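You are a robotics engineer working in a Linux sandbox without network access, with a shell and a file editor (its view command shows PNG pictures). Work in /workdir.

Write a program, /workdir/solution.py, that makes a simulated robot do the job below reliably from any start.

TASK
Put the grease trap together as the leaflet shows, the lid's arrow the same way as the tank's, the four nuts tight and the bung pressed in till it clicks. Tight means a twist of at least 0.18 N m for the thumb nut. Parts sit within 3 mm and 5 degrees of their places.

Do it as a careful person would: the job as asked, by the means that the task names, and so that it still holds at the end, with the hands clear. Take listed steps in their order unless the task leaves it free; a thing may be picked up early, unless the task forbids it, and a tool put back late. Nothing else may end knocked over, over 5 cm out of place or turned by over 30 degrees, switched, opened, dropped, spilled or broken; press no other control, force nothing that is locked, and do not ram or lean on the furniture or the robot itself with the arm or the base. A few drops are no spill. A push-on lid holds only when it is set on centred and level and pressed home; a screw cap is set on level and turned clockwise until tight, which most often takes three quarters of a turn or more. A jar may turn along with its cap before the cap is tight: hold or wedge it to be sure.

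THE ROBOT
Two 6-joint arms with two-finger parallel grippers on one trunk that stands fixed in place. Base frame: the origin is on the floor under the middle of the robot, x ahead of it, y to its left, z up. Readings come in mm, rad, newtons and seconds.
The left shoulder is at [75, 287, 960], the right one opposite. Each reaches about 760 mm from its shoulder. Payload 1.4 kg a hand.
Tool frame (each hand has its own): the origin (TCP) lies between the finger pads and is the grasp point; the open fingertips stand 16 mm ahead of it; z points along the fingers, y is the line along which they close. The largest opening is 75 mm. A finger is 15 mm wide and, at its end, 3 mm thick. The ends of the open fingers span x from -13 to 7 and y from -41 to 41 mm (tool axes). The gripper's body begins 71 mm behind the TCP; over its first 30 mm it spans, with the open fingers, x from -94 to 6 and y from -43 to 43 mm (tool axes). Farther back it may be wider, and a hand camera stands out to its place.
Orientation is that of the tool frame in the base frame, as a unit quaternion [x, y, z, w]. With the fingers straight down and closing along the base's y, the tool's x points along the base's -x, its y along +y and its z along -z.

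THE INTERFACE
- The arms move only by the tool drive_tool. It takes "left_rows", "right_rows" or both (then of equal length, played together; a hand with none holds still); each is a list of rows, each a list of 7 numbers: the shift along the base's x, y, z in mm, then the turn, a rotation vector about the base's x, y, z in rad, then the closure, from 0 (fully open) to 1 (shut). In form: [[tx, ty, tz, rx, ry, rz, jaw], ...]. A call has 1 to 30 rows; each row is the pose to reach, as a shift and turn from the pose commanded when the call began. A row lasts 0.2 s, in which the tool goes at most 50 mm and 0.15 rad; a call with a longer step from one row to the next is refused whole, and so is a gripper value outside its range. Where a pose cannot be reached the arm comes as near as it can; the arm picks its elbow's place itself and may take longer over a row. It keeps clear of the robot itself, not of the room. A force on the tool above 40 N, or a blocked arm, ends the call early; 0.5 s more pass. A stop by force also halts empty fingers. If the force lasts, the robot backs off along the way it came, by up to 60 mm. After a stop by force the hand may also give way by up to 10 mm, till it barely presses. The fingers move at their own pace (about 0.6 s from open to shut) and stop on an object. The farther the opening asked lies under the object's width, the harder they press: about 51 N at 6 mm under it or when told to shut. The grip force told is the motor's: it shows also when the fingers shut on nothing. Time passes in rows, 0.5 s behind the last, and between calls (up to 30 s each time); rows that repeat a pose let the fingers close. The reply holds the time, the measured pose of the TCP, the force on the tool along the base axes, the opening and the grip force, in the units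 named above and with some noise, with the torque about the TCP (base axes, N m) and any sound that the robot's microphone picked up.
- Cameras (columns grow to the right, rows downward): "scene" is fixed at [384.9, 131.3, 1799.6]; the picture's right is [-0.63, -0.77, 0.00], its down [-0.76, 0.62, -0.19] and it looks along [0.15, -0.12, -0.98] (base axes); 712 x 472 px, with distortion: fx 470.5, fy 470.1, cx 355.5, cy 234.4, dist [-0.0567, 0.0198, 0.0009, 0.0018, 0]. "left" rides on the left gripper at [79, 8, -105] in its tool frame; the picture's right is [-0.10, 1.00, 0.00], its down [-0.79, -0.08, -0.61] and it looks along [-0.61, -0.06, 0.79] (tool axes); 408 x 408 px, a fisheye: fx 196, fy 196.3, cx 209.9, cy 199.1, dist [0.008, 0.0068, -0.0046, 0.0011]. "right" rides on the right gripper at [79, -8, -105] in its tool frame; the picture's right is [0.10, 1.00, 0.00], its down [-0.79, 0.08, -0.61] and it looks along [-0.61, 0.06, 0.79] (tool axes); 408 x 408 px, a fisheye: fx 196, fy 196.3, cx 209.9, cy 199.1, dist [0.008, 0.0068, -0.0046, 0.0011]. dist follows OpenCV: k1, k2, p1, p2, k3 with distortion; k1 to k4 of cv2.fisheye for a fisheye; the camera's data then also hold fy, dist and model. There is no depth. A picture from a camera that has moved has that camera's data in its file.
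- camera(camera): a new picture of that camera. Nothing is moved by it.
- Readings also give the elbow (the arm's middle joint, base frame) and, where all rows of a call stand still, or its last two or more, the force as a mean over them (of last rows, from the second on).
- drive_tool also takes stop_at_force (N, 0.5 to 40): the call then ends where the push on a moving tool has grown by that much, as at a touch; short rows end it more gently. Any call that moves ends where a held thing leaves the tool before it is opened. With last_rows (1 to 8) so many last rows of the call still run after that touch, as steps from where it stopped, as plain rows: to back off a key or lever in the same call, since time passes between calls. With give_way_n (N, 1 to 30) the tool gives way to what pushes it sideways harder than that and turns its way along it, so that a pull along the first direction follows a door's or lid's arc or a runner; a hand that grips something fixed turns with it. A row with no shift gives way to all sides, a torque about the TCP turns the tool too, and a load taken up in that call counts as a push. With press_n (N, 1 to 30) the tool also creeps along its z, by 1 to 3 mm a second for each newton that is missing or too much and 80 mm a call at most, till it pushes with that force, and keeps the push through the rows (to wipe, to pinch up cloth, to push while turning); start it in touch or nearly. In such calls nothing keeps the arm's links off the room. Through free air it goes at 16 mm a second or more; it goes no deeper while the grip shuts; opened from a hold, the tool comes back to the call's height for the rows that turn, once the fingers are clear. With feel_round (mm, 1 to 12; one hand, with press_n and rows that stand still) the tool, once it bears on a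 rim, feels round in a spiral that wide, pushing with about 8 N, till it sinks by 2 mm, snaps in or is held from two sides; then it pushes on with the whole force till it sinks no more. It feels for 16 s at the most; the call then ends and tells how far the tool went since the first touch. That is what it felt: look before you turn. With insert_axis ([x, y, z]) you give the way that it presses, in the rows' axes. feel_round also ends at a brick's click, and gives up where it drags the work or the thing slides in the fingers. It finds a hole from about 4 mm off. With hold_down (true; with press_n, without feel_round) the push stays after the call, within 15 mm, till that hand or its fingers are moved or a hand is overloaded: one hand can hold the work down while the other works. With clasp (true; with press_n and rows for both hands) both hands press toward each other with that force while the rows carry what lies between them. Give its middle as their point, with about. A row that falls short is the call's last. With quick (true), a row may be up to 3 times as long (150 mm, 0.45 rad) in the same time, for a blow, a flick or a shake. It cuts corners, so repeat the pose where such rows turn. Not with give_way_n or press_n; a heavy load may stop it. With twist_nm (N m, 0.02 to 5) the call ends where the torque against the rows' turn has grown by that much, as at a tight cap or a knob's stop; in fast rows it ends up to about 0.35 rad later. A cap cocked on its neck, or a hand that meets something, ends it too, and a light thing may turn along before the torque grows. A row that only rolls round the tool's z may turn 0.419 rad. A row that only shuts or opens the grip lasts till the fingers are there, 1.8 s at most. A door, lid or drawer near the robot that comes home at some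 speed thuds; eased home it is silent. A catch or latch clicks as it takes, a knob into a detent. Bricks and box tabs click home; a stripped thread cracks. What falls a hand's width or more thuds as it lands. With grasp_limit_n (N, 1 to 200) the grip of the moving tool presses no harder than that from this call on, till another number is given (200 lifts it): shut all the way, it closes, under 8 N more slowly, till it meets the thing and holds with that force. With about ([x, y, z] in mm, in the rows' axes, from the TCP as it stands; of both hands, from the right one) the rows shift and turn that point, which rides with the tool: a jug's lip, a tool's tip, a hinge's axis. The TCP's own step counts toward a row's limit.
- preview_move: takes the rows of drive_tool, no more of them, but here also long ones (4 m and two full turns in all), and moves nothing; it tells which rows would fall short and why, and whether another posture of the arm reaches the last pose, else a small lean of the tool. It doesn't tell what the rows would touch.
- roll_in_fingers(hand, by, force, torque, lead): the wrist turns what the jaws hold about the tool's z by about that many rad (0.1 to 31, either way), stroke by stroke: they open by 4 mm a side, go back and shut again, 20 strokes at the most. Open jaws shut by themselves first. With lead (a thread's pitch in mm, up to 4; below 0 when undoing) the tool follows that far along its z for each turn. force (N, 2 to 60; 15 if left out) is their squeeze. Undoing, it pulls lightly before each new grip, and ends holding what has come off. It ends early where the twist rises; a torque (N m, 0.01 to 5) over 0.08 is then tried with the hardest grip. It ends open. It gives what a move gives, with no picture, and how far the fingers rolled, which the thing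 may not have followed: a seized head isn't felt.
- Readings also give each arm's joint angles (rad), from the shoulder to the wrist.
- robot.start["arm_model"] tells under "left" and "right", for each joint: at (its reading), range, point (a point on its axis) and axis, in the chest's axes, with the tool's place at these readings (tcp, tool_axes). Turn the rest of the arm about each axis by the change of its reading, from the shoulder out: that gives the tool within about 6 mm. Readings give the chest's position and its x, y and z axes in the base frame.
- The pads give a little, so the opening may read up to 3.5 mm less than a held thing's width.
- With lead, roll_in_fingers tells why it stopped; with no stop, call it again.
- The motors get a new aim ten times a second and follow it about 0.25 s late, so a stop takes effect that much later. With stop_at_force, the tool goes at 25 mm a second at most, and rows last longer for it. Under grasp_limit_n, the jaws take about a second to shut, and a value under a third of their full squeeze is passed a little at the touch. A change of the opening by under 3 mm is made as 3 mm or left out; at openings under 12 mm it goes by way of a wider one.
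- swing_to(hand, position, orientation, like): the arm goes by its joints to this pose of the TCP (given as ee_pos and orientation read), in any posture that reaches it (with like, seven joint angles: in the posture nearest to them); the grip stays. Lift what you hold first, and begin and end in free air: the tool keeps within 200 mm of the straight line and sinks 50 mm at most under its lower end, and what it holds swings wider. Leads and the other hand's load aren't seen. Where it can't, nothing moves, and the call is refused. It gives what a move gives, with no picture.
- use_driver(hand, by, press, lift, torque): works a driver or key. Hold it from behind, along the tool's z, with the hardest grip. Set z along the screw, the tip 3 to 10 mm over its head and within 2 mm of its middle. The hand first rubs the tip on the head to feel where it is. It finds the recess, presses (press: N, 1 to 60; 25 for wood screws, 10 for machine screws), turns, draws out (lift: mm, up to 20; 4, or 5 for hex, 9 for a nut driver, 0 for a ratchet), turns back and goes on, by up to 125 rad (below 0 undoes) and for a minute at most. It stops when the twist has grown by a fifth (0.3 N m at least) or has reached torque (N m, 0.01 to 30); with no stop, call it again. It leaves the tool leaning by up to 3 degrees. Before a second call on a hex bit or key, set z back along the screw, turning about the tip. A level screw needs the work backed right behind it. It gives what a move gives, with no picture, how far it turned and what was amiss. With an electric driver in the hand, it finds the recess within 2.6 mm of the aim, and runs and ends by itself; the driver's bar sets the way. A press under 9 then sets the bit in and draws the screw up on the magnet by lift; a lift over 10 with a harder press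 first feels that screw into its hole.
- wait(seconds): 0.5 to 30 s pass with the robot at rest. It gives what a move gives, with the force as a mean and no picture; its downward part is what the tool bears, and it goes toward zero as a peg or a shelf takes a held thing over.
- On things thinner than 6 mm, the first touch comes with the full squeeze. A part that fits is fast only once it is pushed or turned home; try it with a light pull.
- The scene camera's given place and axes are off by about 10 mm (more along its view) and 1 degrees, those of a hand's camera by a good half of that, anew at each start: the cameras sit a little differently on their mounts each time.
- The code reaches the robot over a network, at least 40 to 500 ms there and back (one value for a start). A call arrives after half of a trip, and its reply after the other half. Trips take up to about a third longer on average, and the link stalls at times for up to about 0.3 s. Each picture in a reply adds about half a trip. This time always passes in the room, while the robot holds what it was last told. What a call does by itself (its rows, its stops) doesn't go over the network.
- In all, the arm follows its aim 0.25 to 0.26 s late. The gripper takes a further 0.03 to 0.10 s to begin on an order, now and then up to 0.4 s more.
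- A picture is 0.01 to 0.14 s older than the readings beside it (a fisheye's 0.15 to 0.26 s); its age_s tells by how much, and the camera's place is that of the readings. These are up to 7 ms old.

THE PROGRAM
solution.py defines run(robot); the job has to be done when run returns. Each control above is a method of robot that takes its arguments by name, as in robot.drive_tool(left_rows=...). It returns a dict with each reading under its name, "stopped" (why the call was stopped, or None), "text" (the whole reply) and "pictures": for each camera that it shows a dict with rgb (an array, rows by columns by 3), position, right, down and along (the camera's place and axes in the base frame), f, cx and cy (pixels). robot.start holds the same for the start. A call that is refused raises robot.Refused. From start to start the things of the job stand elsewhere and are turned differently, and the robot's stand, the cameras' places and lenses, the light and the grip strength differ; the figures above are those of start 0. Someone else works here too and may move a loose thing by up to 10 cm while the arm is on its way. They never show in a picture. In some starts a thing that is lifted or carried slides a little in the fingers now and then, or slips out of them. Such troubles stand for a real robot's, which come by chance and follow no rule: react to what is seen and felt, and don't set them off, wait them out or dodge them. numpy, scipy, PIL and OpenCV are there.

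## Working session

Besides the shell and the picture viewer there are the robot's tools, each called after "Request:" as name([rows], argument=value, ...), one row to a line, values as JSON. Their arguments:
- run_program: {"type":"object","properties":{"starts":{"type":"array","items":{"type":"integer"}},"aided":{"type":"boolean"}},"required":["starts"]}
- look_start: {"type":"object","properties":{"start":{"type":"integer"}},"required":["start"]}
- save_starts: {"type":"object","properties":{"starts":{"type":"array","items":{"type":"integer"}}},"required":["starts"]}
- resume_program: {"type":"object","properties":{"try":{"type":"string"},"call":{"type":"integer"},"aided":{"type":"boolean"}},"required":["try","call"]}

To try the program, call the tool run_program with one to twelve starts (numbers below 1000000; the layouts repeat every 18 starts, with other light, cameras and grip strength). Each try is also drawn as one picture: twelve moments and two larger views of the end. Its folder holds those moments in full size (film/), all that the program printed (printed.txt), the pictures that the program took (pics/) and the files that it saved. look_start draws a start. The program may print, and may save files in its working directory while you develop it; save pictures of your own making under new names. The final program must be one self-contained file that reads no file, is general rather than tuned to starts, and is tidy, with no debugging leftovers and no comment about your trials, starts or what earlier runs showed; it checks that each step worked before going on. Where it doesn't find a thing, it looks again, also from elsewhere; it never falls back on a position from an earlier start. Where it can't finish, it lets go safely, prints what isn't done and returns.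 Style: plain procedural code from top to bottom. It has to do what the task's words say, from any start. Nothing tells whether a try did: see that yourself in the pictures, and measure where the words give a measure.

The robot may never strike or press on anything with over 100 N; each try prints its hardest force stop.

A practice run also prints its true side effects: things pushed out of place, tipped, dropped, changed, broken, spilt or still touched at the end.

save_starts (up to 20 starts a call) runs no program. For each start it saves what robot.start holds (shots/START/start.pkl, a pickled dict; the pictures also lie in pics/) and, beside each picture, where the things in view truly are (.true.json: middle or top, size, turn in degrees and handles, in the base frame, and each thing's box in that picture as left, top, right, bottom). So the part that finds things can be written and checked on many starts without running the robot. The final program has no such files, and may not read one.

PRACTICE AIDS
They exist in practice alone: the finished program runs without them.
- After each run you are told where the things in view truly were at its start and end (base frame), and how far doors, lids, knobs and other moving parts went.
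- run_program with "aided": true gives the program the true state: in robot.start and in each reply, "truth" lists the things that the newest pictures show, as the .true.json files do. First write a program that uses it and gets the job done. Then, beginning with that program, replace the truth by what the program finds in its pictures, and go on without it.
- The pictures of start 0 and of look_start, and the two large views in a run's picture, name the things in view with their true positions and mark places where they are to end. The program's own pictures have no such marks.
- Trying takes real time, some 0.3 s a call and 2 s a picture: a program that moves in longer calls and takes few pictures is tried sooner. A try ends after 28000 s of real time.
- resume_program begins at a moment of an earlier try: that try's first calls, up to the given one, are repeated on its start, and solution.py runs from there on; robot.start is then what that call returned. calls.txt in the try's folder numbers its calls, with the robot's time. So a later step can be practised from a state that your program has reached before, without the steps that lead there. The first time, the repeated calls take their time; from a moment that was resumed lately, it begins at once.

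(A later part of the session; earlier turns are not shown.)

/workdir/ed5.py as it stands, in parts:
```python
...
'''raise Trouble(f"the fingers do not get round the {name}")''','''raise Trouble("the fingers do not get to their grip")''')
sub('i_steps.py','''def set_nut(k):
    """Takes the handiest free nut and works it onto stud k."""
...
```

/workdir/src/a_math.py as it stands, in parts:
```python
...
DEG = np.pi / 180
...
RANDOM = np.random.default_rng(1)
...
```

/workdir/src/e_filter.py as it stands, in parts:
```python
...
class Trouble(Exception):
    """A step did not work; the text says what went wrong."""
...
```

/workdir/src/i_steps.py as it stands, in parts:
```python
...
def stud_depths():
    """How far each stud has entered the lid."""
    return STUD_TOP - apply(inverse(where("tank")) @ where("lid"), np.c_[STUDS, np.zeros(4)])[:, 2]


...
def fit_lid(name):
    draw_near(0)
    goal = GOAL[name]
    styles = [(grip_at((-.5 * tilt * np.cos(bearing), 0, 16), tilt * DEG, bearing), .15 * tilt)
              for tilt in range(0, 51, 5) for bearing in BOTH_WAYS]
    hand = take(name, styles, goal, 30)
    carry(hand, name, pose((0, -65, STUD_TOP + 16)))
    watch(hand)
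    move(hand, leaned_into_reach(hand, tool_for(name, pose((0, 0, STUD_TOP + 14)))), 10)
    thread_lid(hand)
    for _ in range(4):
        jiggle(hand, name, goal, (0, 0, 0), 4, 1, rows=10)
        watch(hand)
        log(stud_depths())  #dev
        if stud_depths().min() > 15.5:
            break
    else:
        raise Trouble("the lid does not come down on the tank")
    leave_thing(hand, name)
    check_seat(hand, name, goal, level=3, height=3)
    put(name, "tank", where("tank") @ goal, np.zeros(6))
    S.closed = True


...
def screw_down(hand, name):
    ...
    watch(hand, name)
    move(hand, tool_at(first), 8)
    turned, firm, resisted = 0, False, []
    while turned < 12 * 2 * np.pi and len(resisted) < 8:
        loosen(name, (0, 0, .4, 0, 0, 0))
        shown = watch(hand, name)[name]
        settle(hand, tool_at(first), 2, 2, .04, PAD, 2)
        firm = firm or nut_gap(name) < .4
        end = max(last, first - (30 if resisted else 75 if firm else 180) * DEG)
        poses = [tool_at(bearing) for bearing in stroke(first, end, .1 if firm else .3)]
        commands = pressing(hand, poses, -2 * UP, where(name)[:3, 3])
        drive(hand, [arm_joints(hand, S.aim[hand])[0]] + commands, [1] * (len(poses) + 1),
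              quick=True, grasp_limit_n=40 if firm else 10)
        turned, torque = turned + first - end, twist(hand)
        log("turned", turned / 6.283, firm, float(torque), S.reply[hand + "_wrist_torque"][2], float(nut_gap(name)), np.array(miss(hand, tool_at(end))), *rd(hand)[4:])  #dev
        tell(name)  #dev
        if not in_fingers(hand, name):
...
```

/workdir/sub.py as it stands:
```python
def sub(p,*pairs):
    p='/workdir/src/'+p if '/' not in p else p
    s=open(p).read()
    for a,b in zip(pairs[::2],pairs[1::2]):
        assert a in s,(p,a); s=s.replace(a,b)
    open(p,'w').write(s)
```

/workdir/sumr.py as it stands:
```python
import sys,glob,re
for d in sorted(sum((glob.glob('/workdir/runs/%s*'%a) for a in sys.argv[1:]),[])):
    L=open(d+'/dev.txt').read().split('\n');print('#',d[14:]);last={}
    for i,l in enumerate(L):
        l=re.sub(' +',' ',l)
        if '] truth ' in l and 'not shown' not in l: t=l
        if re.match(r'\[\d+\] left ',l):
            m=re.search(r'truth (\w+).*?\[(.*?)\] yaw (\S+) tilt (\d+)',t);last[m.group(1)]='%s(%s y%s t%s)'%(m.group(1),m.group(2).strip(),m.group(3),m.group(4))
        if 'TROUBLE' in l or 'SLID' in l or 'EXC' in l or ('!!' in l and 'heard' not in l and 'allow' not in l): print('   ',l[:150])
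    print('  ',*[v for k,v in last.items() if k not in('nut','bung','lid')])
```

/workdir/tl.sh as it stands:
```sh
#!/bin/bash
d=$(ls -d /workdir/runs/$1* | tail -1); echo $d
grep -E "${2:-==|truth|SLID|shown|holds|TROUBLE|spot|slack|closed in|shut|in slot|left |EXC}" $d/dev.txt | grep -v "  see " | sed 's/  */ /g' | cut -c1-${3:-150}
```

```bash
cd /workdir && export OMP_NUM_THREADS=1 OPENBLAS_NUM_THREADS=1 && python3 sumr.py 074 | cut -c1-260; cat s57.py | head -30
```

```text
# 074_start195
   screen(-34. 0.8 18. y0.00 t0) baffle(10.6 0.9 18. y0.00 t0) weir(55.1 1. 18. y0.00 t0) strainer(-72.1 -1.3 18. y180.00 t0) pipe(84.2 -0.7 18. y-15.00 t0)
# 074_start196
    [30] SLID [-0.1 -0.7 10.6 0. -0.2 0.4]
    [47] TROUBLE screen the screen does not enter its slot
    [71] TROUBLE screen the screen had shifted in the fingers
   screen(-34.7 0.3 18. y0.00 t0) baffle(9.9 0.5 18. y0.00 t0) weir(55.2 0.1 18. y0.00 t0) strainer(-73.7 0.4 18. y180.00 t0) pipe(84.2 0.9 18. y-29.00 t0)
# 074_start197
    [261] TROUBLE far left nut the nut 4 has moved
    [627] TROUBLE near left nut the nut 4 stood too near the tank
    [759] TROUBLE near left nut the nut does not get tight
   screen(-35.5 -1. 18. y1.00 t0) baffle(9.9 -0.5 18. y0.00 t0) weir(55.2 -0.1 18. y0.00 t0) strainer(-73.7 -1.8 18. y180.00 t0) pipe(83.5 -0.1 18. y-15.00 t0)
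# 074_start198
    [319] TROUBLE lid the lid does not come down on the tank
   screen(-35.2 -0.5 18. y0.00 t0) baffle(9.5 0.7 18. y0.00 t0) weir(54.8 0.8 18. y0.00 t0) strainer(-74. 0.9 18. y0.00 t0) pipe(84.6 0.5 18. y-28.00 t0)
# 074_start199
    [207] TROUBLE centring the strainer the strainer stands aside of its place
    [235] TROUBLE centring the strainer the strainer stands aside of its place
    [260] TROUBLE centring the strainer the strainer stands aside of its place
   screen(-34.6 -1.3 18. y0.00 t0) baffle(9.9 0.2 18. y0.00 t0) weir(55.1 1. 18. y0.00 t0) strainer(-72.8 -0.6 18. y181.00 t0) pipe(83.5 0. 18. y-15.00 t0)
# 074_start200
    [155] SLID [-0.1 -0.1 1.9 -0.1 -0.5 -0.3]
    [230] SLID [ 0.6 -0. -3.9 0.1 -0.6 0. ]
   screen(-35.5 -0.4 18. y0.00 t0) baffle(9.9 -0.7 18. y0.00 t0) weir(55.3 0.4 18. y0.00 t0) strainer(-73. 0.1 18. y180.00 t0) pipe(83.6 -0.2 18. y-15.00 t0)
# 074_start201
    [151] SLID [ 0.2 -0.4 2.2 -0.4 -0.9 -0.2]
   screen(-34.8 -0.1 18. y1.00 t0) baffle(10. -0.4 18. y0.00 t0) weir(54.7 0.8 18. y0.00 t0) strainer(-72.3 -1.9 18. y180.00 t0) pipe(83.9 0.3 18. y-29.00 t0)
# 074_start202
    [180] SLID [ 1.7 -0.3 1. -0. -1.2 -0.2]
    [259] SLID [ 0.6 0.1 -4.3 0.1 -1.4 -0.1]
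    [603] TROUBLE near left nut the nut 1 has moved
    [608] TROUBLE near left nut the nut 1 has moved
    [611] !! left hand out of reach, approached as far as the arm can: row 17 (row 17: the arm would meet the robot's body; short by 4.0 mm and 0.0 rad)
    [626] TROUBLE near left nut the nut 1 stood too near the tank
    [644] TROUBLE near left nut the nut 1 stood too near the tank
    [662] TROUBLE near left nut the nut 1 stood too near the tank
    [680] TROUBLE near left nut the nut 1 stood too near the tank
    [706] TROUBLE near left nut the fingers do not get round the nut 1
    [706] EXC aceback (most recent call last):
   screen(-35.3 -0.6 18. y0.00 t0) baffle(10.6 0.9 18. y0.00 t0) weir(55.1 1. 18. y0.00 t0) strainer(-73.6 0.1 18. y180.00 t0) pipe(84.1 0.8 18. y-15.00 t0)
# 074_start203
    [254] SLID [ 0.8 0.1 -4.1 0.2 -0.5 0.1]
   screen(-34.9 -0.8 18. y0.00 t0) baffle(10.4 0.9 18. y0.00 t0) weir(55.1 -0.5 18. y0.00 t0) strainer(-72.4 1.1 18. y-1.00 t0) pipe(84.7 -0.6 18. y-31.00 t0)
# 074_start204
   screen(-34.9 0.5 18. y0.00 t0) baffle(10.4 0.5 18. y0.00 t0) weir(54.8 0.8 18. y0.00 t0) strainer(-73.7 1.9 18. y-1.00 t0) pipe(83.7 0.8 18. y-45.00 t0)
# 074_start205
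    [161] SLID [-0.3 0.1 2.2 -0. -0.5 -0.3]
   screen(-34.7 -0.9 18. y0.00 t0) baffle(9.2 0.4 18. y0.00 t0) weir(56. 1.6 18. y0.00 t0) strainer(-72.2 -0.3 18. y180.00 t0) pipe(84.2 0.6 18. y-15.00 t0)
# 074_start206
    [10] TROUBLE screen the screen was not where it was thought to be
    [46] SLID [ 0. -52.4 -20.3 -32. 0.1 0.1]
    [76] TROUBLE screen the fingers do not get round the tank
    [85] SLID [-0. 4.5 -9.7 -3.9 -0. 0.3]
    [99] TROUBLE screen the screen does not enter its slot
    [108] SLID [-0.1 17.8 -8.7 1.1 -0. 0.2]
    [137] TROUBLE screen the fingers do not get round the tank
    [166] TROUBLE screen the screen does not enter its slot
    [189] TROUBLE screen the screen does not enter its slot
    [198] SLID [ 0. 23.5 -27.7 -18.8 -0.1 -0.2]
    [232] TROUBLE screen the fingers do not get round the tank
    [232] EXC Traceback (most recent call last):
  
import sys,glob,re
for d in sorted(sum((glob.glob('/workdir/runs/%s*'%a) for a in sys.argv[1:]),[])):
    L=[re.sub(' +',' ',l) for l in open(d+'/dev.txt')];cur=None;out=[]
    for l in L:
        m=re.search(r'truth (nut \d) \[(.*?)\] yaw (\S+)',l)
        if m: nm,z,yaw=m.group(1),float(m.group(2).split()[2]),float(m.group(3))
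        if '] stroke' in l: cur=dict(rows=[],y=None,tot=0,cmd=0,pend=None,tilt=l.split()[2]);out.append(cur)
        t=re.search(r'turned (\S+) (\w+) (\S+) (\S+) (\S+)',l)
        if t and cur is not None: cur['new']=(float(t.group(1)),t.group(2),float(t.group(3)),float(t.group(4)))
        if m and cur is not None and cur.get('new'):
            # truth here is from the picture before this stroke
            if cur['y'] is not None:
                want=(cur['pend'][0]-cur['cmd'])*360;dy=(cur['y']-yaw-want+180+40)%360-180-40+want
                cur['tot']+=dy;cur['cmd']=cur['pend'][0];cur['rows'].append((cur['tot'],dy,want,*cur['pend'][1:]))
            cur['y']=yaw;cur['pend']=cur.pop('new');cur['nm']=nm
    for c in out:
        if c['rows']: print(d[14:],c['nm'],'tilt',c['tilt'][:2],*['%d(%d/%d):%.2f'%(r[0],r[1],r[2],r[4]) for r in c['rows'][-5:]],'last %.2f'%c['pend'][2])
```

```bash
cd /workdir && python3 s57.py 074 | cut -c1-150; ./tl.sh 074_start197 "turned|TROUBLE|stroke|on stud|truth nut|rake|== " 190 | awk -F'[][]' '$2>605' | head -90
```

```text
074_start195 nut 3 tilt 10 1990(75/75):0.03 2064(73/75):0.05 2138(74/72):0.15 2167(29/32):0.08 2194(27/28):0.33 last 0.25
074_start195 nut 4 tilt 30 1950(139/136):0.04 2088(138/140):0.03 2163(75/75):0.05 2211(48/75):0.23 2211(0/28):0.42 last 0.44
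074_start195 nut 2 tilt 10 1821(141/140):-0.01 1960(139/136):-0.01 2101(141/140):0.01 2175(74/75):0.18 2198(23/32):0.47 last 0.17
074_start195 nut 1 tilt 10 1989(75/75):0.04 2065(75/75):0.03 2140(75/72):-0.01 2207(67/75):0.47 2208(1/32):0.17 last 0.18
074_start196 nut 3 tilt 10 1960(140/136):0.03 2099(139/140):-0.00 2183(84/140):0.10 2211(28/75):0.29 2211(0/28):0.53 last 0.47
074_start196 nut 4 tilt 40 1966(74/75):0.03 2041(75/75):-0.01 2115(74/75):0.07 2189(74/72):0.32 2205(16/32):0.52 last 0.29
074_start196 nut 1 tilt 10 1958(140/136):0.01 2032(73/75):0.02 2107(75/75):0.01 2180(73/75):0.21 2196(16/28):0.31 last 0.54
074_start196 nut 2 tilt 10 1978(75/75):0.01 2053(74/75):0.04 2127(74/75):0.03 2199(72/75):0.49 2207(8/28):0.36 last 0.41
074_start197 nut 3 tilt 10 2032(73/75):0.02 2108(76/75):0.01 2177(69/75):0.16 2187(10/28):0.13 2204(17/32):0.36 last 0.31
074_start197 nut 1 tilt 40 2198(0/32):0.16 2201(3/28):0.13 2201(0/28):0.09 2201(0/32):0.12 2202(1/28):0.12 last 0.16
074_start197 nut 2 tilt 10 1823(140/140):-0.01 1964(141/136):-0.01 2104(140/140):0.00 2177(73/75):0.20 2190(13/32):0.34 last 0.16
074_start197 nut 4 tilt 10 2198(0/28):0.15 2199(1/32):0.17 2199(0/28):0.20 2199(0/28):0.18 2200(1/32):0.16 last 0.19
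074_start197 nut 4 tilt 10 1(1/75):0.32 0(0/28):0.21 last 0.22
074_start198 nut 4 tilt 40 1967(75/75):0.08 2041(74/72):0.06 2116(75/75):-0.06 2187(71/75):0.25 2198(11/28):0.47 last 0.54
074_start198 nut 3 tilt 40 1981(80/82):0.02 2060(79/79):0.06 2140(80/79):0.04 2200(60/75):0.29 2206(6/28):0.60 last 0.59
074_start198 nut 2 tilt 10 1954(139/136):0.04 2093(139/140):0.05 2185(92/140):0.08 2211(26/75):0.46 2212(1/28):0.77 last 0.66
074_start198 nut 1 tilt 15 1976(73/75):0.03 2051(75/75):0.04 2126(75/75):0.02 2197(71/75):0.48 2211(14/28):0.57 last 0.63
074_start199 nut 4 tilt 10 1957(140/136):0.01 2032(75/75):-0.01 2107(75/75):0.01 2180(73/75):0.23 2194(14/28):0.35 last 0.38
074_start199 nut 3 tilt 40 1886(134/133):-0.01 2021(135/136):-0.01 2155(134/133):0.01 2209(54/75):0.39 2220(11/28):0.47 last 0.46
074_start199 nut 2 tilt 10 1955(138/136):-0.01 2096(141/140):0.01 2170(74/75):0.12 2211(41/75):0.51 2212(1/28):0.27 last 0.26
074_start199 nut 1 tilt 10 1985(74/75):-0.02 2060(74/75):0.01 2134(74/72):0.03 2207(73/75):0.23 2228(21/32):0.55 last 0.48
074_start200 nut 3 tilt 10 1962(140/136):-0.04 2037(74/75):0.00 2112(75/75):0.04 2185(73/75):0.27 2196(11/28):0.39 last 0.41
074_start200 nut 4 tilt 40 1959(115/115):-0.02 2075(116/115):-0.09 2151(76/75):-0.02 2214(63/75):0.56 2214(0/28):0.21 last 0.26
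074_start200 nut 2 tilt 10 1959(140/136):-0.04 2099(140/140):-0.01 2173(74/75):0.12 2209(36/75):0.19 2210(1/28):0.48 last 0.47
074_start200 nut 1 tilt 10 1986(76/75):-0.04 2061(74/75):-0.00 2136(75/75):-0.03 2203(67/75):0.54 2211(8/28):0.44 last 0.44
074_start201 nut 4 tilt 10 1986(76/75):0.00 2061(74/75):0.00 2137(76/75):0.04 2199(62/75):0.51 2203(4/28):0.16 last 0.22
074_start201 nut 3 tilt 40 1974(74/75):0.01 2050(76/75):-0.01 2125(75/75):0.02 2195(70/75):0.36 2202(7/28):0.33 last 0.33
074_start201 nut 2 tilt 10 1955(141/136):-0.02 2030(75/75):0.01 2106(75/75):-0.02 2177(71/75):0.16 2193(16/28):0.19 last 0.41
074_start201 nut 1 tilt 10 2155(74/75):0.02 2205(50/75):0.43 2206(1/28):0.10 2206(0/32):0.13 2207(1/28):0.16 last 0.18
074_start202 nut 4 tilt 10 1965(140/136):0.01 2040(74/75):0.03 2115(75/75):-0.02 2183(68/75):0.23 2194(11/28):0.41 last 0.18
074_start202 nut 3 tilt 30 1966(76/75):0.00 2040(73/75):0.02 2115(75/75):0.02 2184(69/75):0.22 2193(9/28):0.19 last 0.30
074_start202 nut 2 tilt 10 1820(138/140):-0.00 1961(141/136):-0.03 2101(140/140):-0.03 2175(74/75):0.15 2187(12/32):0.31 last 0.46
074_start203 nut 4 tilt 40 1970(90/90):-0.01 2060(90/90):-0.02 2149(89/90):0.03 2208(59/75):0.36 2209(1/28):0.41 last 0.38
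074_start203 nut 2 tilt 40 2033(84/86):0.01 2115(82/82):0.05 2182(67/86):0.19 2219(37/75):0.26 2225(6/28):0.43 last 0.51
074_start203 nut 3 tilt 10 1964(141/136):-0.01 2038(74/75):0.03 2113(75/75):0.04 2186(73/75):0.32 2203(17/28):0.41 last 0.37
074_start203 nut 1 tilt 15 1988(75/75):0.01 2063(75/75):0.01 2137(74/72):0.02 2196(59/75):0.43 2206(10/32):0.59 last 0.47
074_start204 nut 4 tilt 40 2001(75/72):0.08 2076(75/75):-0.04 2152(76/75):0.06 2207(54/75):0.58 2207(0/28):0.27 last 0.23
074_start204 nut 3 tilt 40 1982(75/75):0.03 2056(74/72):0.01 2131(75/75):0.05 2193(62/75):0.35 2204(11/28):0.29 last 0.23
074_start204 nut 2 tilt 10 1967(75/75):0.01 2041(74/75):0.00 2116(75/75):0.03 2186(70/75):0.28 2198(12/28):0.45 last 0.32
074_start204 nut 1 tilt 25 1972(76/75):-0.03 2046(74/75):0.01 2122(76/75):0.01 2187(65/75):0.32 2197(10/28):0.43 last 0.31
074_start205 nut 3 tilt 10 1958(140/136):0.02 2033(74/75):0.03 2108(75/75):0.03 2181(73/75):0.25 2202(21/28):0.51 last 0.43
074_start205 nut 4 tilt 35 1944(136/136):0.03 2085(141/140):0.06 2159(74/75):0.10 2204(45/75):0.27 2204(0/28):0.32 last 0.35
074_start205 nut 2 tilt 10 1969(75/75):-0.01 2043(73/75):0.02 2119(76/75):-0.00 2186(67/75):0.32 2196(10/28):0.48 last 0.41
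074_start205 nut 1 tilt 10 1987(75/75):0.03 2062(74/75):0.01 2137(75/72):0.04 2197(60/75):0.47 2202(5/32):0.39 last 0.43
[607] turned 6.13 True 0.34 0.38 0.21 [1.9 0. 0. ] open 26.40 grip 28.50 lag [ 9. 21.8 -4.2 -9.7 -5.7 -47.7]
[607] truth nut 2 [108.8 -73. 119. ] yaw -46.00 tilt 0 | belief [108.1 -74. 120.2] yaw -0.0 tilt 1.2
[611] turned 6.21 True 0.16 0.20 0.18 [4.1 0.2 0. ] open 26.80 grip 34.30 lag [ 10.4 16.1 4.4 -9.6 -7.8 -27.8]
[611] truth nut 2 [108.8 -73. 119. ] yaw -59.00 tilt 0 | belief [108.1 -74.1 120.2] yaw -0.0 tilt 1.3
[613] == done near right nut t=1030 real=1010
[613] rake [ 37.2 -91.5 -0. ] (14.0, 'left', (-1, 75, 25, 40, 17, 83, np.float64(3.6))) (np.float64(13.8), 'left', (-1, 60, 40, 40, 17, 57, np.float64(3.5)))
[624] truth nut 4 [ 38.4 -91.9 0. ] yaw 8.00 tilt 0 | belief [ 37.6 -92.1 -0. ] yaw -0.2 tilt 0.2
[627] truth nut 4 [ 51.2 -131.6 0. ] yaw 6.00 tilt 0 | belief [ 50.9 -130.1 0. ] yaw 42.0 tilt 0.2
[627] TROUBLE near left nut the nut 4 stood too near the tank
[627] == trouble near left nut t=1052 real=1028
[637] truth nut 4 [ 51.2 -131.6 0. ] yaw 6.00 tilt 0 | belief [ 51. -131.1 0.2] yaw 41.9 tilt 0.2
[642] == round nut 4 t=1071 real=1040
[646] truth nut 4 [ 52. -129.5 38. ] yaw 6.00 tilt 0 | belief [ 51.4 -128.9 38.4] yaw -108.2 tilt 1.0
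[646] == took nut 4 t=1076 real=1044
[651] truth nut 4 [-108.7 -75. 152. ] yaw 115.00 tilt 1 | belief [-109.7 -73.4 152.7] yaw 0.5 tilt 0.4
[653] truth nut 4 [-107.3 -75.1 135. ] yaw 114.00 tilt 1 | belief [-108.7 -73.5 135.3] yaw 0.1 tilt 0.4
[655] truth nut 4 [-107.3 -75.1 135. ] yaw 114.00 tilt 1 | belief [-108.2 -73.8 135.2] yaw -0.0 tilt 0.4
[657] truth nut 4 [-106.6 -74.4 128. ] yaw 114.00 tilt 1 | belief [-108.2 -73.3 128.4] yaw 0.1 tilt 0.3
[657] on stud 0.66 -3.62 F [2.7 0.4 0. ] T [-5. 5. 1.] open 26.40 grip 54.10 lag [ -1.2 -11.2 10.9 -5.3 4.1 -4.3]
[659] truth nut 4 [-107.3 -75.1 125. ] yaw 113.00 tilt 0 | belief [-108.3 -73.3 125.5] yaw 0.1 tilt 0.4
[659] on stud 0.74 -6.49 F [4. 2. 1.7] T [-6. 26. -5.] open 26.40 grip 54.00 lag [ 4.3 -16. 21.2 -1.8 2.1 3.9]
[662] truth nut 4 [-107.3 -75.1 125. ] yaw 113.00 tilt 0 | belief [-108.5 -73.5 126.4] yaw -0.0 tilt 0.3
[662] == nut placed 3 t=1101 real=1069
[662] stroke 10.00 70.00 -70.00
[669] turned 0.39 False -0.03 0.04 5.61 [2. 3.2 0. ] open 26.80 grip 11.40 lag [ 5.5 -12.4 11.2 17. 3.2 -6.6]
[669] truth nut 4 [-107.3 -75.1 125. ] yaw 113.00 tilt 0 | belief [-108.2 -73.4 125.6] yaw -0.1 tilt 0.5
[672] turned 0.78 False -0.02 0.08 5.18 [2. 0.3 0. ] open 27.20 grip 13.70 lag [ 4.3 -4.8 17.2 7.1 2.2 -5. ]
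[672] truth nut 4 [-107.3 -75.1 125. ] yaw -27.00 tilt 0 | belief [-108.2 -73.3 125.2] yaw -0.1 tilt 0.6
[675] turned 1.17 False -0.01 0.07 4.66 [1.2 0.4 0. ] open 27.20 grip 11.40 lag [ 6.1 -6.8 16.5 9.7 0.2 -8.4]
[675] truth nut 4 [-107.3 -75.1 124. ] yaw 192.00 tilt 0 | belief [-108.1 -73.3 124.7] yaw -0.1 tilt 0.6
[681] turned 1.56 False -0.01 0.03 4.32 [1.6 0.8 0. ] open 26.40 grip 13.00 lag [ 4.4 -11.3 19.3 7.7 -2.2 -12.6]
[681] truth nut 4 [-107.3 -75.1 124. ] yaw 52.00 tilt 0 | belief [-108.1 -73.2 124.3] yaw -0.1 tilt 0.7
[684] turned 1.94 False -0.00 0.09 3.73 [1.6 0.2 0. ] open 27.20 grip 13.60 lag [ 7. -3.3 15.3 10.6 2.8 -6.9]
[684] truth nut 4 [-107.3 -75.1 123. ] yaw -87.00 tilt 0 | belief [-108.1 -73.2 123.7] yaw -0.0 tilt 0.8
[687] turned 2.33 False -0.02 0.08 3.43 [1.5 0. 0. ] open 27.20 grip 10.60 lag [ 6.5 -6.4 17.7 6.6 2.4 -5.2]
[687] truth nut 4 [-107.3 -75.1 123. ] yaw 132.00 tilt 0 | belief [-108.1 -73.2 123.4] yaw -0.0 tilt 0.8
[690] turned 2.72 False -0.02 0.06 3.11 [0.9 0.1 0. ] open 26.40 grip 12.10 lag [ 5. -6.6 17.1 7.3 -4. -7.3]
[690] truth nut 4 [-107.3 -75.1 123. ] yaw -8.00 tilt 0 | belief [-108.1 -73.2 123.1] yaw -0.0 tilt 0.8
[694] turned 3.11 False -0.02 0.06 2.69 [2.8 0.8 0. ] open 27.20 grip 12.20 lag [ 4.4 -8.1 16.5 11.4 6.8 -7.6]
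[694] truth nut 4 [-107.3 -75.1 122. ] yaw 213.00 tilt 0 | belief [-108.1 -73.2 122.7] yaw -0.0 tilt 0.9
[697] turned 3.50 False -0.04 0.03 2.30 [2.4 0.1 0. ] open 27.20 grip 11.40 lag [ 5.8 -7.1 19.2 5.7 5.8 -5.9]
[697] truth nut 4 [-107.3 -75.1 122. ] yaw 71.00 tilt 0 | belief [-108.1 -73.2 122.3] yaw -0.0 tilt 0.9
[700] turned 3.89 False 0.01 0.08 1.89 [1.9 0.2 0. ] open 26.40 grip 13.10 lag [ 3.8 -5.6 16.1 10.5 -0.5 -10.7]
[700] truth nut 4 [-107.3 -75.1 121. ] yaw -69.00 tilt 0 | belief [-108.1 -73.2 121.9] yaw -0.0 tilt 0.9
[703] turned 4.28 False -0.03 0.06 1.47 [2.5 0.5 0. ] open 27.20 grip 12.20 lag [ 6.6 -8.9 18.7 6.8 8. -4.3]
[703] truth nut 4 [-107.3 -75.1 121. ] yaw 152.00 tilt 0 | belief [-108.1 -73.1 121.5] yaw -0.0 tilt 0.9
[707] turned 4.67 False -0.03 0.06 1.06 [1.6 0. 0. ] open 27.20 grip 11.70 lag [ 7.9 -4.1 15.5 11.3 3.6 -5.8]
[707] truth nut 4 [-107.3 -75.1 121. ] yaw 11.00 tilt 0 | belief [-108.1 -73.1 121.1] yaw 0.0 tilt 0.9
[712] turned 5.06 False -0.01 0.08 0.62 [2.1 0.4 0. ] open 26.80 grip 9.10 lag [ 7.1 -5.1 14.8 10.7 5.4 -8.2]
[712] truth nut 4 [-107.3 -75.1 120. ] yaw -129.00 tilt 0 | belief [-108.1 -73.1 120.6] yaw 0.0 tilt 0.9
[715] turned 5.26 True 0.03 0.11 0.31 [2.2 0.3 0. ] open 26.80 grip 32.50 lag [ 6.2 10.8 3.9 -12.4 -0.3 -12.6]
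[715] truth nut 4 [-107.3 -75.1 120. ] yaw 93.00 tilt 0 | belief [-108.1 -73.1 120.3] yaw 0.0 tilt 1.0
[718] turned 5.47 True 0.01 0.07 0.23 [0.8 0.6 0. ] open 26.40 grip 32.10 lag [ 4.5 6.2 9.7 -23.2 -5.7 -11.5]
[718] truth nut 4 [-107.3 -75.1 120. ] yaw 17.00 tilt 0 | belief [-108.1 -73.1 120.2] yaw 0.0 tilt 1.0
[721] turned 5.68 True 0.00 0.03 0.05 [1.8 0.5 0. ] open 26.80 grip 32.10 lag [ 3.8 10.5 4.8 -14.9 -3.3 -15. ]
[721] truth nut 4 [-107.3 -75.1 119. ] yaw -56.00 tilt 0 | belief [-108.1 -73.1 120. ] yaw 0.1 tilt 1.0
[724] turned 5.89 True 0.02 0.07 -0.27 [1.4 0.5 0. ] open 26.40 grip 31.80 lag [ 5.6 6.3 9.3 -20.5 -3.2 -13.4]
[724] truth nut 4 [-107.3 -75.1 119. ] yaw -132.00 tilt 0 | belief [-108.1 -73.1 119.7] yaw 0.1 tilt 1.0
[727] turned 6.10 True 0.20 0.22 -0.42 [1.4 0.6 0. ] open 26.80 grip 31.90 lag [ 6.1 6.5 9.7 -20.6 -8. -33.7]
[727] truth nut 4 [-107.3 -75.1 119. ] yaw 155.00 tilt 0 | belief [-108.1 -73.1 119.6] yaw 0.1 tilt 1.0
[730] turned 6.18 True 0.10 0.19 -0.47 [2.1 0.2 0. ] open 26.80 grip 33.30 lag [ 8.6 11.6 7.1 -11.3 -6.1 -18.7]
[730] truth nut 4 [-107.3 -75.1 119. ] yaw 88.00 tilt 0 | belief [-108.1 -73.1 119.5] yaw 0.1 tilt 1.0
[733] turned 6.26 True 0.14 0.20 -0.59 [2.1 0. 0. ] open 26.80 grip 33.50 lag [ 9.9 11.7 7.6 -13.7 -6. -25. ]
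[733] truth nut 4 [-107.3 -75.1 119. ] yaw 76.00 tilt 0 | belief [-108.1 -73.1 119.4] yaw 0.1 tilt 1.0
[736] turned 6.35 True 0.15 0.21 -0.57 [2.7 0. 0. ] open 26.80 grip 32.40 lag [ 10.4 11.2 9. -11.9 -6.3 -25.5]
[736] truth nut 4 [-107.3 -75.1 119. ] yaw 76.00 tilt 0 | belief [-108.1 -73.1 119.4] yaw 0.1 tilt 1.0
[739] turned 6.43 True 0.16 0.22 -0.52 [2. 0. 0.] open 26.80 grip 32.80 lag [ 11. 12.1 7.3 -13.1 -3.8 -27.4]
[739] truth nut 4 [-107.3 -75.1 119. ] yaw 75.00 tilt 0 | belief [-108.1 -73.1 119.5] yaw 0.1 tilt 1.0
[742] turned 6.51 True 0.15 0.21 -0.58 [2.4 0.5 0. ] open 26.80 grip 32.80 lag [ 11. 10.6 11.4 -16.4 -5.2 -27.1]
[742] truth nut 4 [-107.3 -75.1 119. ] yaw 75.00 tilt 0 | belief [-108.1 -73.1 119.4] yaw 0.1 tilt 1.0
[745] turned 6.60 True 0.17 0.21 -0.60 [2.5 0.6 0. ] open 26.80 grip 33.20 lag [ 8.3 10.8 6.5 -10. -9.8 -29.3]
[745] truth nut 4 [-107.3 -75.1 119. ] yaw 75.00 tilt 0 | belief [-108.1 -73.1 119.4] yaw 0.1 tilt 1.1
[748] turned 6.68 True 0.20 0.21 -0.57 [1.9 0.2 0. ] open 26.80 grip 33.00 lag [ 8. 9.5 9.8 -16.5 -9.9 -34.7]
[748] truth nut 4 [-108. -74.4 119. ] yaw 74.00 tilt 0 | belief [-108.1 -73.1 119.4] yaw 0.1 tilt 1.0
[751] turned 6.76 True 0.18 0.24 -0.51 [0.9 0.3 0. ] open 26.80 grip 32.60 lag [ 9.2 8.9 12.1 -22.6 -2. -30.7]
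[751] truth nut 4 [-108. -74.4 119. ] yaw 74.00 tilt 0 | belief [-108.1 -73.1 119.5] yaw 0.1 tilt 1.0
[754] turned 6.85 True 0.16 0.21 -0.65 [2.4 0. 0. ] open 26.80 grip 32.50 lag [ 7.1 9.3 10.4 -13.6 -6.9 -28.1]
[754] truth nut 4 [-108. -74.4 119. ] yaw 74.00 tilt 0 | belief [-108.1 -73.1 119.3] yaw 0.1 tilt 1.0
[758] turned 6.93 True 0.19 0.23 -0.63 [2.7 0.1 0. ] open 26.80 grip 32.60 lag [ 10.3 12.6 6.8 -10.4 -7.2 -31. ]
[758] truth nut 4 [-108. -74.4 119. ] yaw 73.00 tilt 0 | belief [-108.1 -73.1 119.4] yaw 0.1 tilt 1.1
[759] TROUBLE near left nut the nut does not get tight
[759] == trouble near left nut t=1278 real=1216
[761] stroke 10.00 70.00 -70.00
[767] turned 0.21 True 0.32 0.34 -0.55 [2. 2.1 0. ] open 26.40 grip 29.50 lag [ 9.9 -2.4 8.9 -13.7 -7.5 -46.3]
[767] truth nut 4 [-108. -74.4 119. ] yaw 73.00 tilt 0 | belief [-108.1 -73.1 119.4] yaw 0.1 tilt 1.1
[770] turned 0.29 True 0.21 0.26 -0.56 [2.2 0.2 0. ] open 26.80 grip 32.70 lag [ 9.9 12.5 6.2 -10.9 -5.6 -34.2]
[770] truth nut 4 [-108. -74.4 119. ] yaw 72.00 tilt 0 | belief [-108.1 -73.1 119.4] yaw 0.2 tilt 1.1
[773] turned 0.38 True 0.22 0.28 -0.60 [2.2 0.3 0. ] open 26.80 grip 32.50 lag [ 9.1 12.9 7.9 -13.7 -8.5 -33.5]
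[773] truth nut 4 [-108. -74.4 119. ] yaw 72.00 tilt 0 | belief [-108.1 -73.1 119.4] yaw 0.2 tilt 1.1
[775] == done near left nut t=1303 real=1234
```

```bash
cd /workdir && python3 - <<'E'
from sub import sub
sub('i_steps.py','first - (30 if resisted else 75 if firm else 180) * DEG','first - (RANDOM.uniform(25, 45) if resisted else 75 if firm else 180) * DEG')
E
awk -F'[][]' '$2>=270 && $2<=375' runs/074_start198/dev.txt | grep -v "  see \|  load" | sed 's/  */ /g' | cut -c1-170 | head -70
```

```text
[272] truth pipe [84.6 0.5 41. ] yaw -28.00 tilt 1 | belief [83.1 0.2 43.1] yaw -0.3 tilt 0.4
[277] truth pipe [84.6 0.5 41. ] yaw -27.00 tilt 1 | belief [83.6 -0.1 42.4] yaw 0.2 tilt 0.1
[279] truth pipe [84.4 -0.4 28. ] yaw -28.00 tilt 1 | belief [84.2 -0.8 29.5] yaw 0.0 tilt 0.2
[282] truth pipe [84.6 0.5 18. ] yaw -28.00 tilt 1 | belief [84.5 0.4 19.3] yaw 0.1 tilt 0.3
[285] truth pipe [84.6 0.5 18. ] yaw -28.00 tilt 0 | belief [83.8 1.1 19.1] yaw 0.0 tilt 0.7
[285] left True [1.6 1.1 0.7]
[285] == done pipe t=413 real=490
[285] far 0 573.84
[285] plan lid 9.67 left lean 0.0 [-22.5 0. 16. ] 45.00 take reach/room 167 8.80 short 0 leave reach/room [30, 20] 12.80
[291] truth lid [-249.6 61.2 0. ] yaw 73.00 tilt 0 | belief [-251.5 61.5 0.2] yaw 73.5 tilt 0.0
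[293] closing in [ 0.1 0.7 -0.1 0.1 -0.1 -0.1] F [-1.6 -0.2 1.2] T [2. 4. 3.] open 33.60 grip 0.00 lag [ -2.8 13.5 -16.2 -1.9 -3.8 -6.1]
[293] closed in [ 0.1 0.7 -0.1 0.1 -0.1 -0.1]
[293] == round lid t=427 real=503
[294] shut F [-3.5 0.1 0.6] T [ 0. -20. 4.] open 15.70 grip 51.00 lag [ -1.9 13.8 -12.1 -5. -2. -4. ]
[295] lifted 0.00 27.06 [-2.4 0.5 1.3 -0. -0.6 -0.1] F [-1.9 0.2 -5.1] T [ 1. -2. 2.] open 15.70 grip 50.60 lag [ 1.1 -15.5 -10.1 19.2 -6.5 0.4]
[297] truth lid [-251.3 58.5 38. ] yaw 73.00 tilt 1 | belief [-253. 59.1 39.7] yaw 73.4 tilt 0.7
[297] == took lid t=432 real=511
[300] truth lid [ 3. -66.7 149. ] yaw 0.00 tilt 0 | belief [ 2.4 -66.5 151.3] yaw -0.7 tilt 0.4
[303] truth lid [ 1.9 3.6 146. ] yaw 0.00 tilt 3 | belief [ 2. 3. 150.1] yaw -0.1 tilt 3.1
[307] depths [ -0.5 -5.6 -12.9 -7.8] [ -0.8 -0.5 138.7] tilt [-1.3 2.8]
[309] truth lid [ 0.2 1. 131. ] yaw 0.00 tilt 4 | belief [ -1.2 1.4 133.8] yaw 0.0 tilt 3.5
[309] depths [ 4.7 0.2 -8.4 -3.9] [ -0.8 0.5 133.8] tilt [-1.2 3.3]
[311] truth lid [ -0.7 1.2 119. ] yaw 0.00 tilt 4 | belief [ -0.7 -0.3 121.8] yaw -0.1 tilt 4.2
[311] depths [16.4 14.5 3.9 5.7] [ -0.5 -1.4 121.9] tilt [-0.5 4.1]
[313] truth lid [ -0.2 -1. 114. ] yaw 0.00 tilt 0 | belief [ 0.1 -0.4 118.4] yaw -0.1 tilt 0.7
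[313] [14.7 12. 12.5 15.1]
[315] truth lid [ 1.2 0.7 113. ] yaw 0.00 tilt 0 | belief [ 1.7 0.6 116.7] yaw -0.0 tilt 0.5
[315] [15.7 14. 14.8 16.5]
[317] truth lid [ 1.2 0.7 113. ] yaw 0.00 tilt 0 | belief [ 1.2 0.6 116. ] yaw -0.0 tilt 0.4
[317] [16.7 15.2 15.3 16.8]
[319] truth lid [ -0. -0. 114.] yaw 0.00 tilt 0 | belief [ -0.2 0.7 116.8] yaw -0.1 tilt 0.3
[319] [15.3 14.4 15.1 15.9]
[319] TROUBLE lid the lid does not come down on the tank
[319] == trouble lid t=476 real=567
[320] far 0 574.27
[320] holds 0.96 [-21.8 0.1 16.5] 7.96 7.92
[323] truth lid [ 2.7 -67.7 143. ] yaw 0.00 tilt 0 | belief [ 1.7 -67.2 146.1] yaw -0.4 tilt 0.4
[326] truth lid [ 2.7 2.4 149. ] yaw 0.00 tilt 3 | belief [ 2.7 1.7 151.1] yaw 0.1 tilt 3.1
[330] depths [ -5.7 -12.6 -20.7 -13.8] [ 0.8 1.2 145.2] tilt [-1.8 3.1]
[332] truth lid [ -1. 0.2 130. ] yaw 0.00 tilt 4 | belief [ -0.9 -0.1 131.2] yaw 0.1 tilt 3.7
[332] depths [ 7.3 3.4 -5.8 -1.9] [ -0.6 -1.1 131.3] tilt [-1.1 3.6]
[334] truth lid [ 0.2 1. 118. ] yaw 0.00 tilt 2 | belief [ -0.3 0.5 119.5] yaw -0.2 tilt 2.1
[334] depths [12.4 17. 12.5 7.9] [ -0.7 -0. 119.6] tilt [1.2 1.7]
[336] truth lid [ 0.2 1. 113. ] yaw 0.00 tilt 0 | belief [ 0.9 -0. 114.3] yaw 0.0 tilt 0.5
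[336] [17.5 16.7 17.8 18.6]
[339] truth lid [ 0.2 1. 113. ] yaw 0.00 tilt 0 | belief [ 1.1 0.8 113.6] yaw 0.0 tilt 0.2
[339] left True [ 1.4 -0.4 0.2]
[339] == done lid t=512 real=605
[339] far 0 573.41
[339] plan nut 1 -0.74 left lean 0.0 [ 0. 0. 11.2] 45.00 take reach/room 161 2.30 short 0 leave reach/room [70, 62] 8.20
[339] plan nut 2 -27.99 left lean 0.0 [ 0. 0. 11.] 35.00 take reach/room 109 -5.50 short 0 leave reach/room [27, 18] 8.00
[339] plan nut 3 -20.48 left lean 0.0 [ 0. 0. 11.1] 40.00 take reach/room 70 -3.20 short 0 leave reach/room [49, 40] 8.10
[339] plan nut 4 6.09 left lean 0.0 [ 0. 0. 11.1] 40.00 take reach/room 18 3.30 short 0 leave reach/room [49, 40] 8.10
[339] plan nut 4 6.09 left lean 0.0 [ 0. 0. 11.1] 40.00 take reach/room 18 3.30 short 0 leave reach/room [49, 40] 8.10
[341] crept 1.94
[345] truth nut 4 [ 24.3 -129.7 0. ] yaw -17.00 tilt 0 | belief [ 23.4 -130. 0.5] yaw -16.6 tilt 0.2
[347] closing in [-3.2 -4.5 -2.7 0.9 -0.6 -0.4] F [ 0.8 -1.7 0.1] T [ 4. -1. 2.] open 41.60 grip 0.10 lag [ -6.3 19.6 -11.7 7. -5.3 -5.3]
[349] closing in [ 0.2 -0.1 -0.8 0.1 -0.3 -0. ] F [-1.3 2. 1.2] T [1. 3. 0.] open 41.60 grip 0.20 lag [-5.1 20.3 -9.3 5.6 7.5 2.9]
[349] closed in [ 0.2 -0.1 -0.8 0.1 -0.3 -0. ]
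[349] == round nut 4 t=533 real=623
[350] shut F [-1.2 3.3 0.6] T [-1. 3. 1.] open 26.20 grip 51.50 lag [-5.5 19.8 -8.6 4.6 5.3 2.7]
[351] lifted 0.00 22.20 [ 2.5 2.2 2.9 -0.5 0.1 0.2] F [-0.8 -0.9 -0.8] T [-2. 2. -3.] open 26.20 grip 51.00 lag [ 0.1 -18.1 -14.9 6.1 0.9 -2.3]
[353] truth nut 4 [ 23.9 -135.8 34. ] yaw -17.00 tilt 0 | belief [ 23.1 -135.8 34.4] yaw 43.6 tilt 0.3
[353] == took nut 4 t=538 real=627
[356] truth nut 4 [-111.6 73.2 144. ] yaw -60.00 tilt 1 | belief [-111. 73.9 144.7] yaw 0.3 tilt 0.8
[358] truth nut 4 [-109.9 71.7 132. ] yaw -60.00 tilt 1 | belief [-109.5 73.2 133.1] yaw 0.0 tilt 0.4
[361] truth nut 4 [-108.7 72.4 134. ] yaw -60.00 tilt 0 | belief [-107.9 73.5 134.1] yaw -0.1 tilt 0.2
[363] truth nut 4 [-108.5 73.4 125. ] yaw -60.00 tilt 0 | belief [-107. 74.4 125.6] yaw -0.0 tilt 0.2
[363] on stud 1.11 -6.42 F [-3.8 1.8 -1.8] T [-14. -33. -3.] open 26.20 grip 50.90 lag [ -1. 13.9 -17.9 36. 6.9 -2.5]
[366] truth nut 4 [-108.5 73.4 125. ] yaw -60.00 tilt 0 | belief [-108.5 73.9 125.8] yaw 0.0 tilt 0.2
```

```bash
cd /workdir && python3 - <<'E'
from sub import sub
sub('i_steps.py','''            break
    else:
        raise Trouble("the lid does not come down on the tank")''','''            break
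    if stud_depths().min() < 12:
        raise Trouble("the lid does not come down on the tank")''')
E
python3 chk.py | grep -v "unused local"; python3 build.py dev/full.py; cp -r src src_ctx15
```

```text
unused globals ['SIEVE', 'run', 'solid_table']
S never set set() S never read set()
lines 2192 longest 120 >125: 0
```

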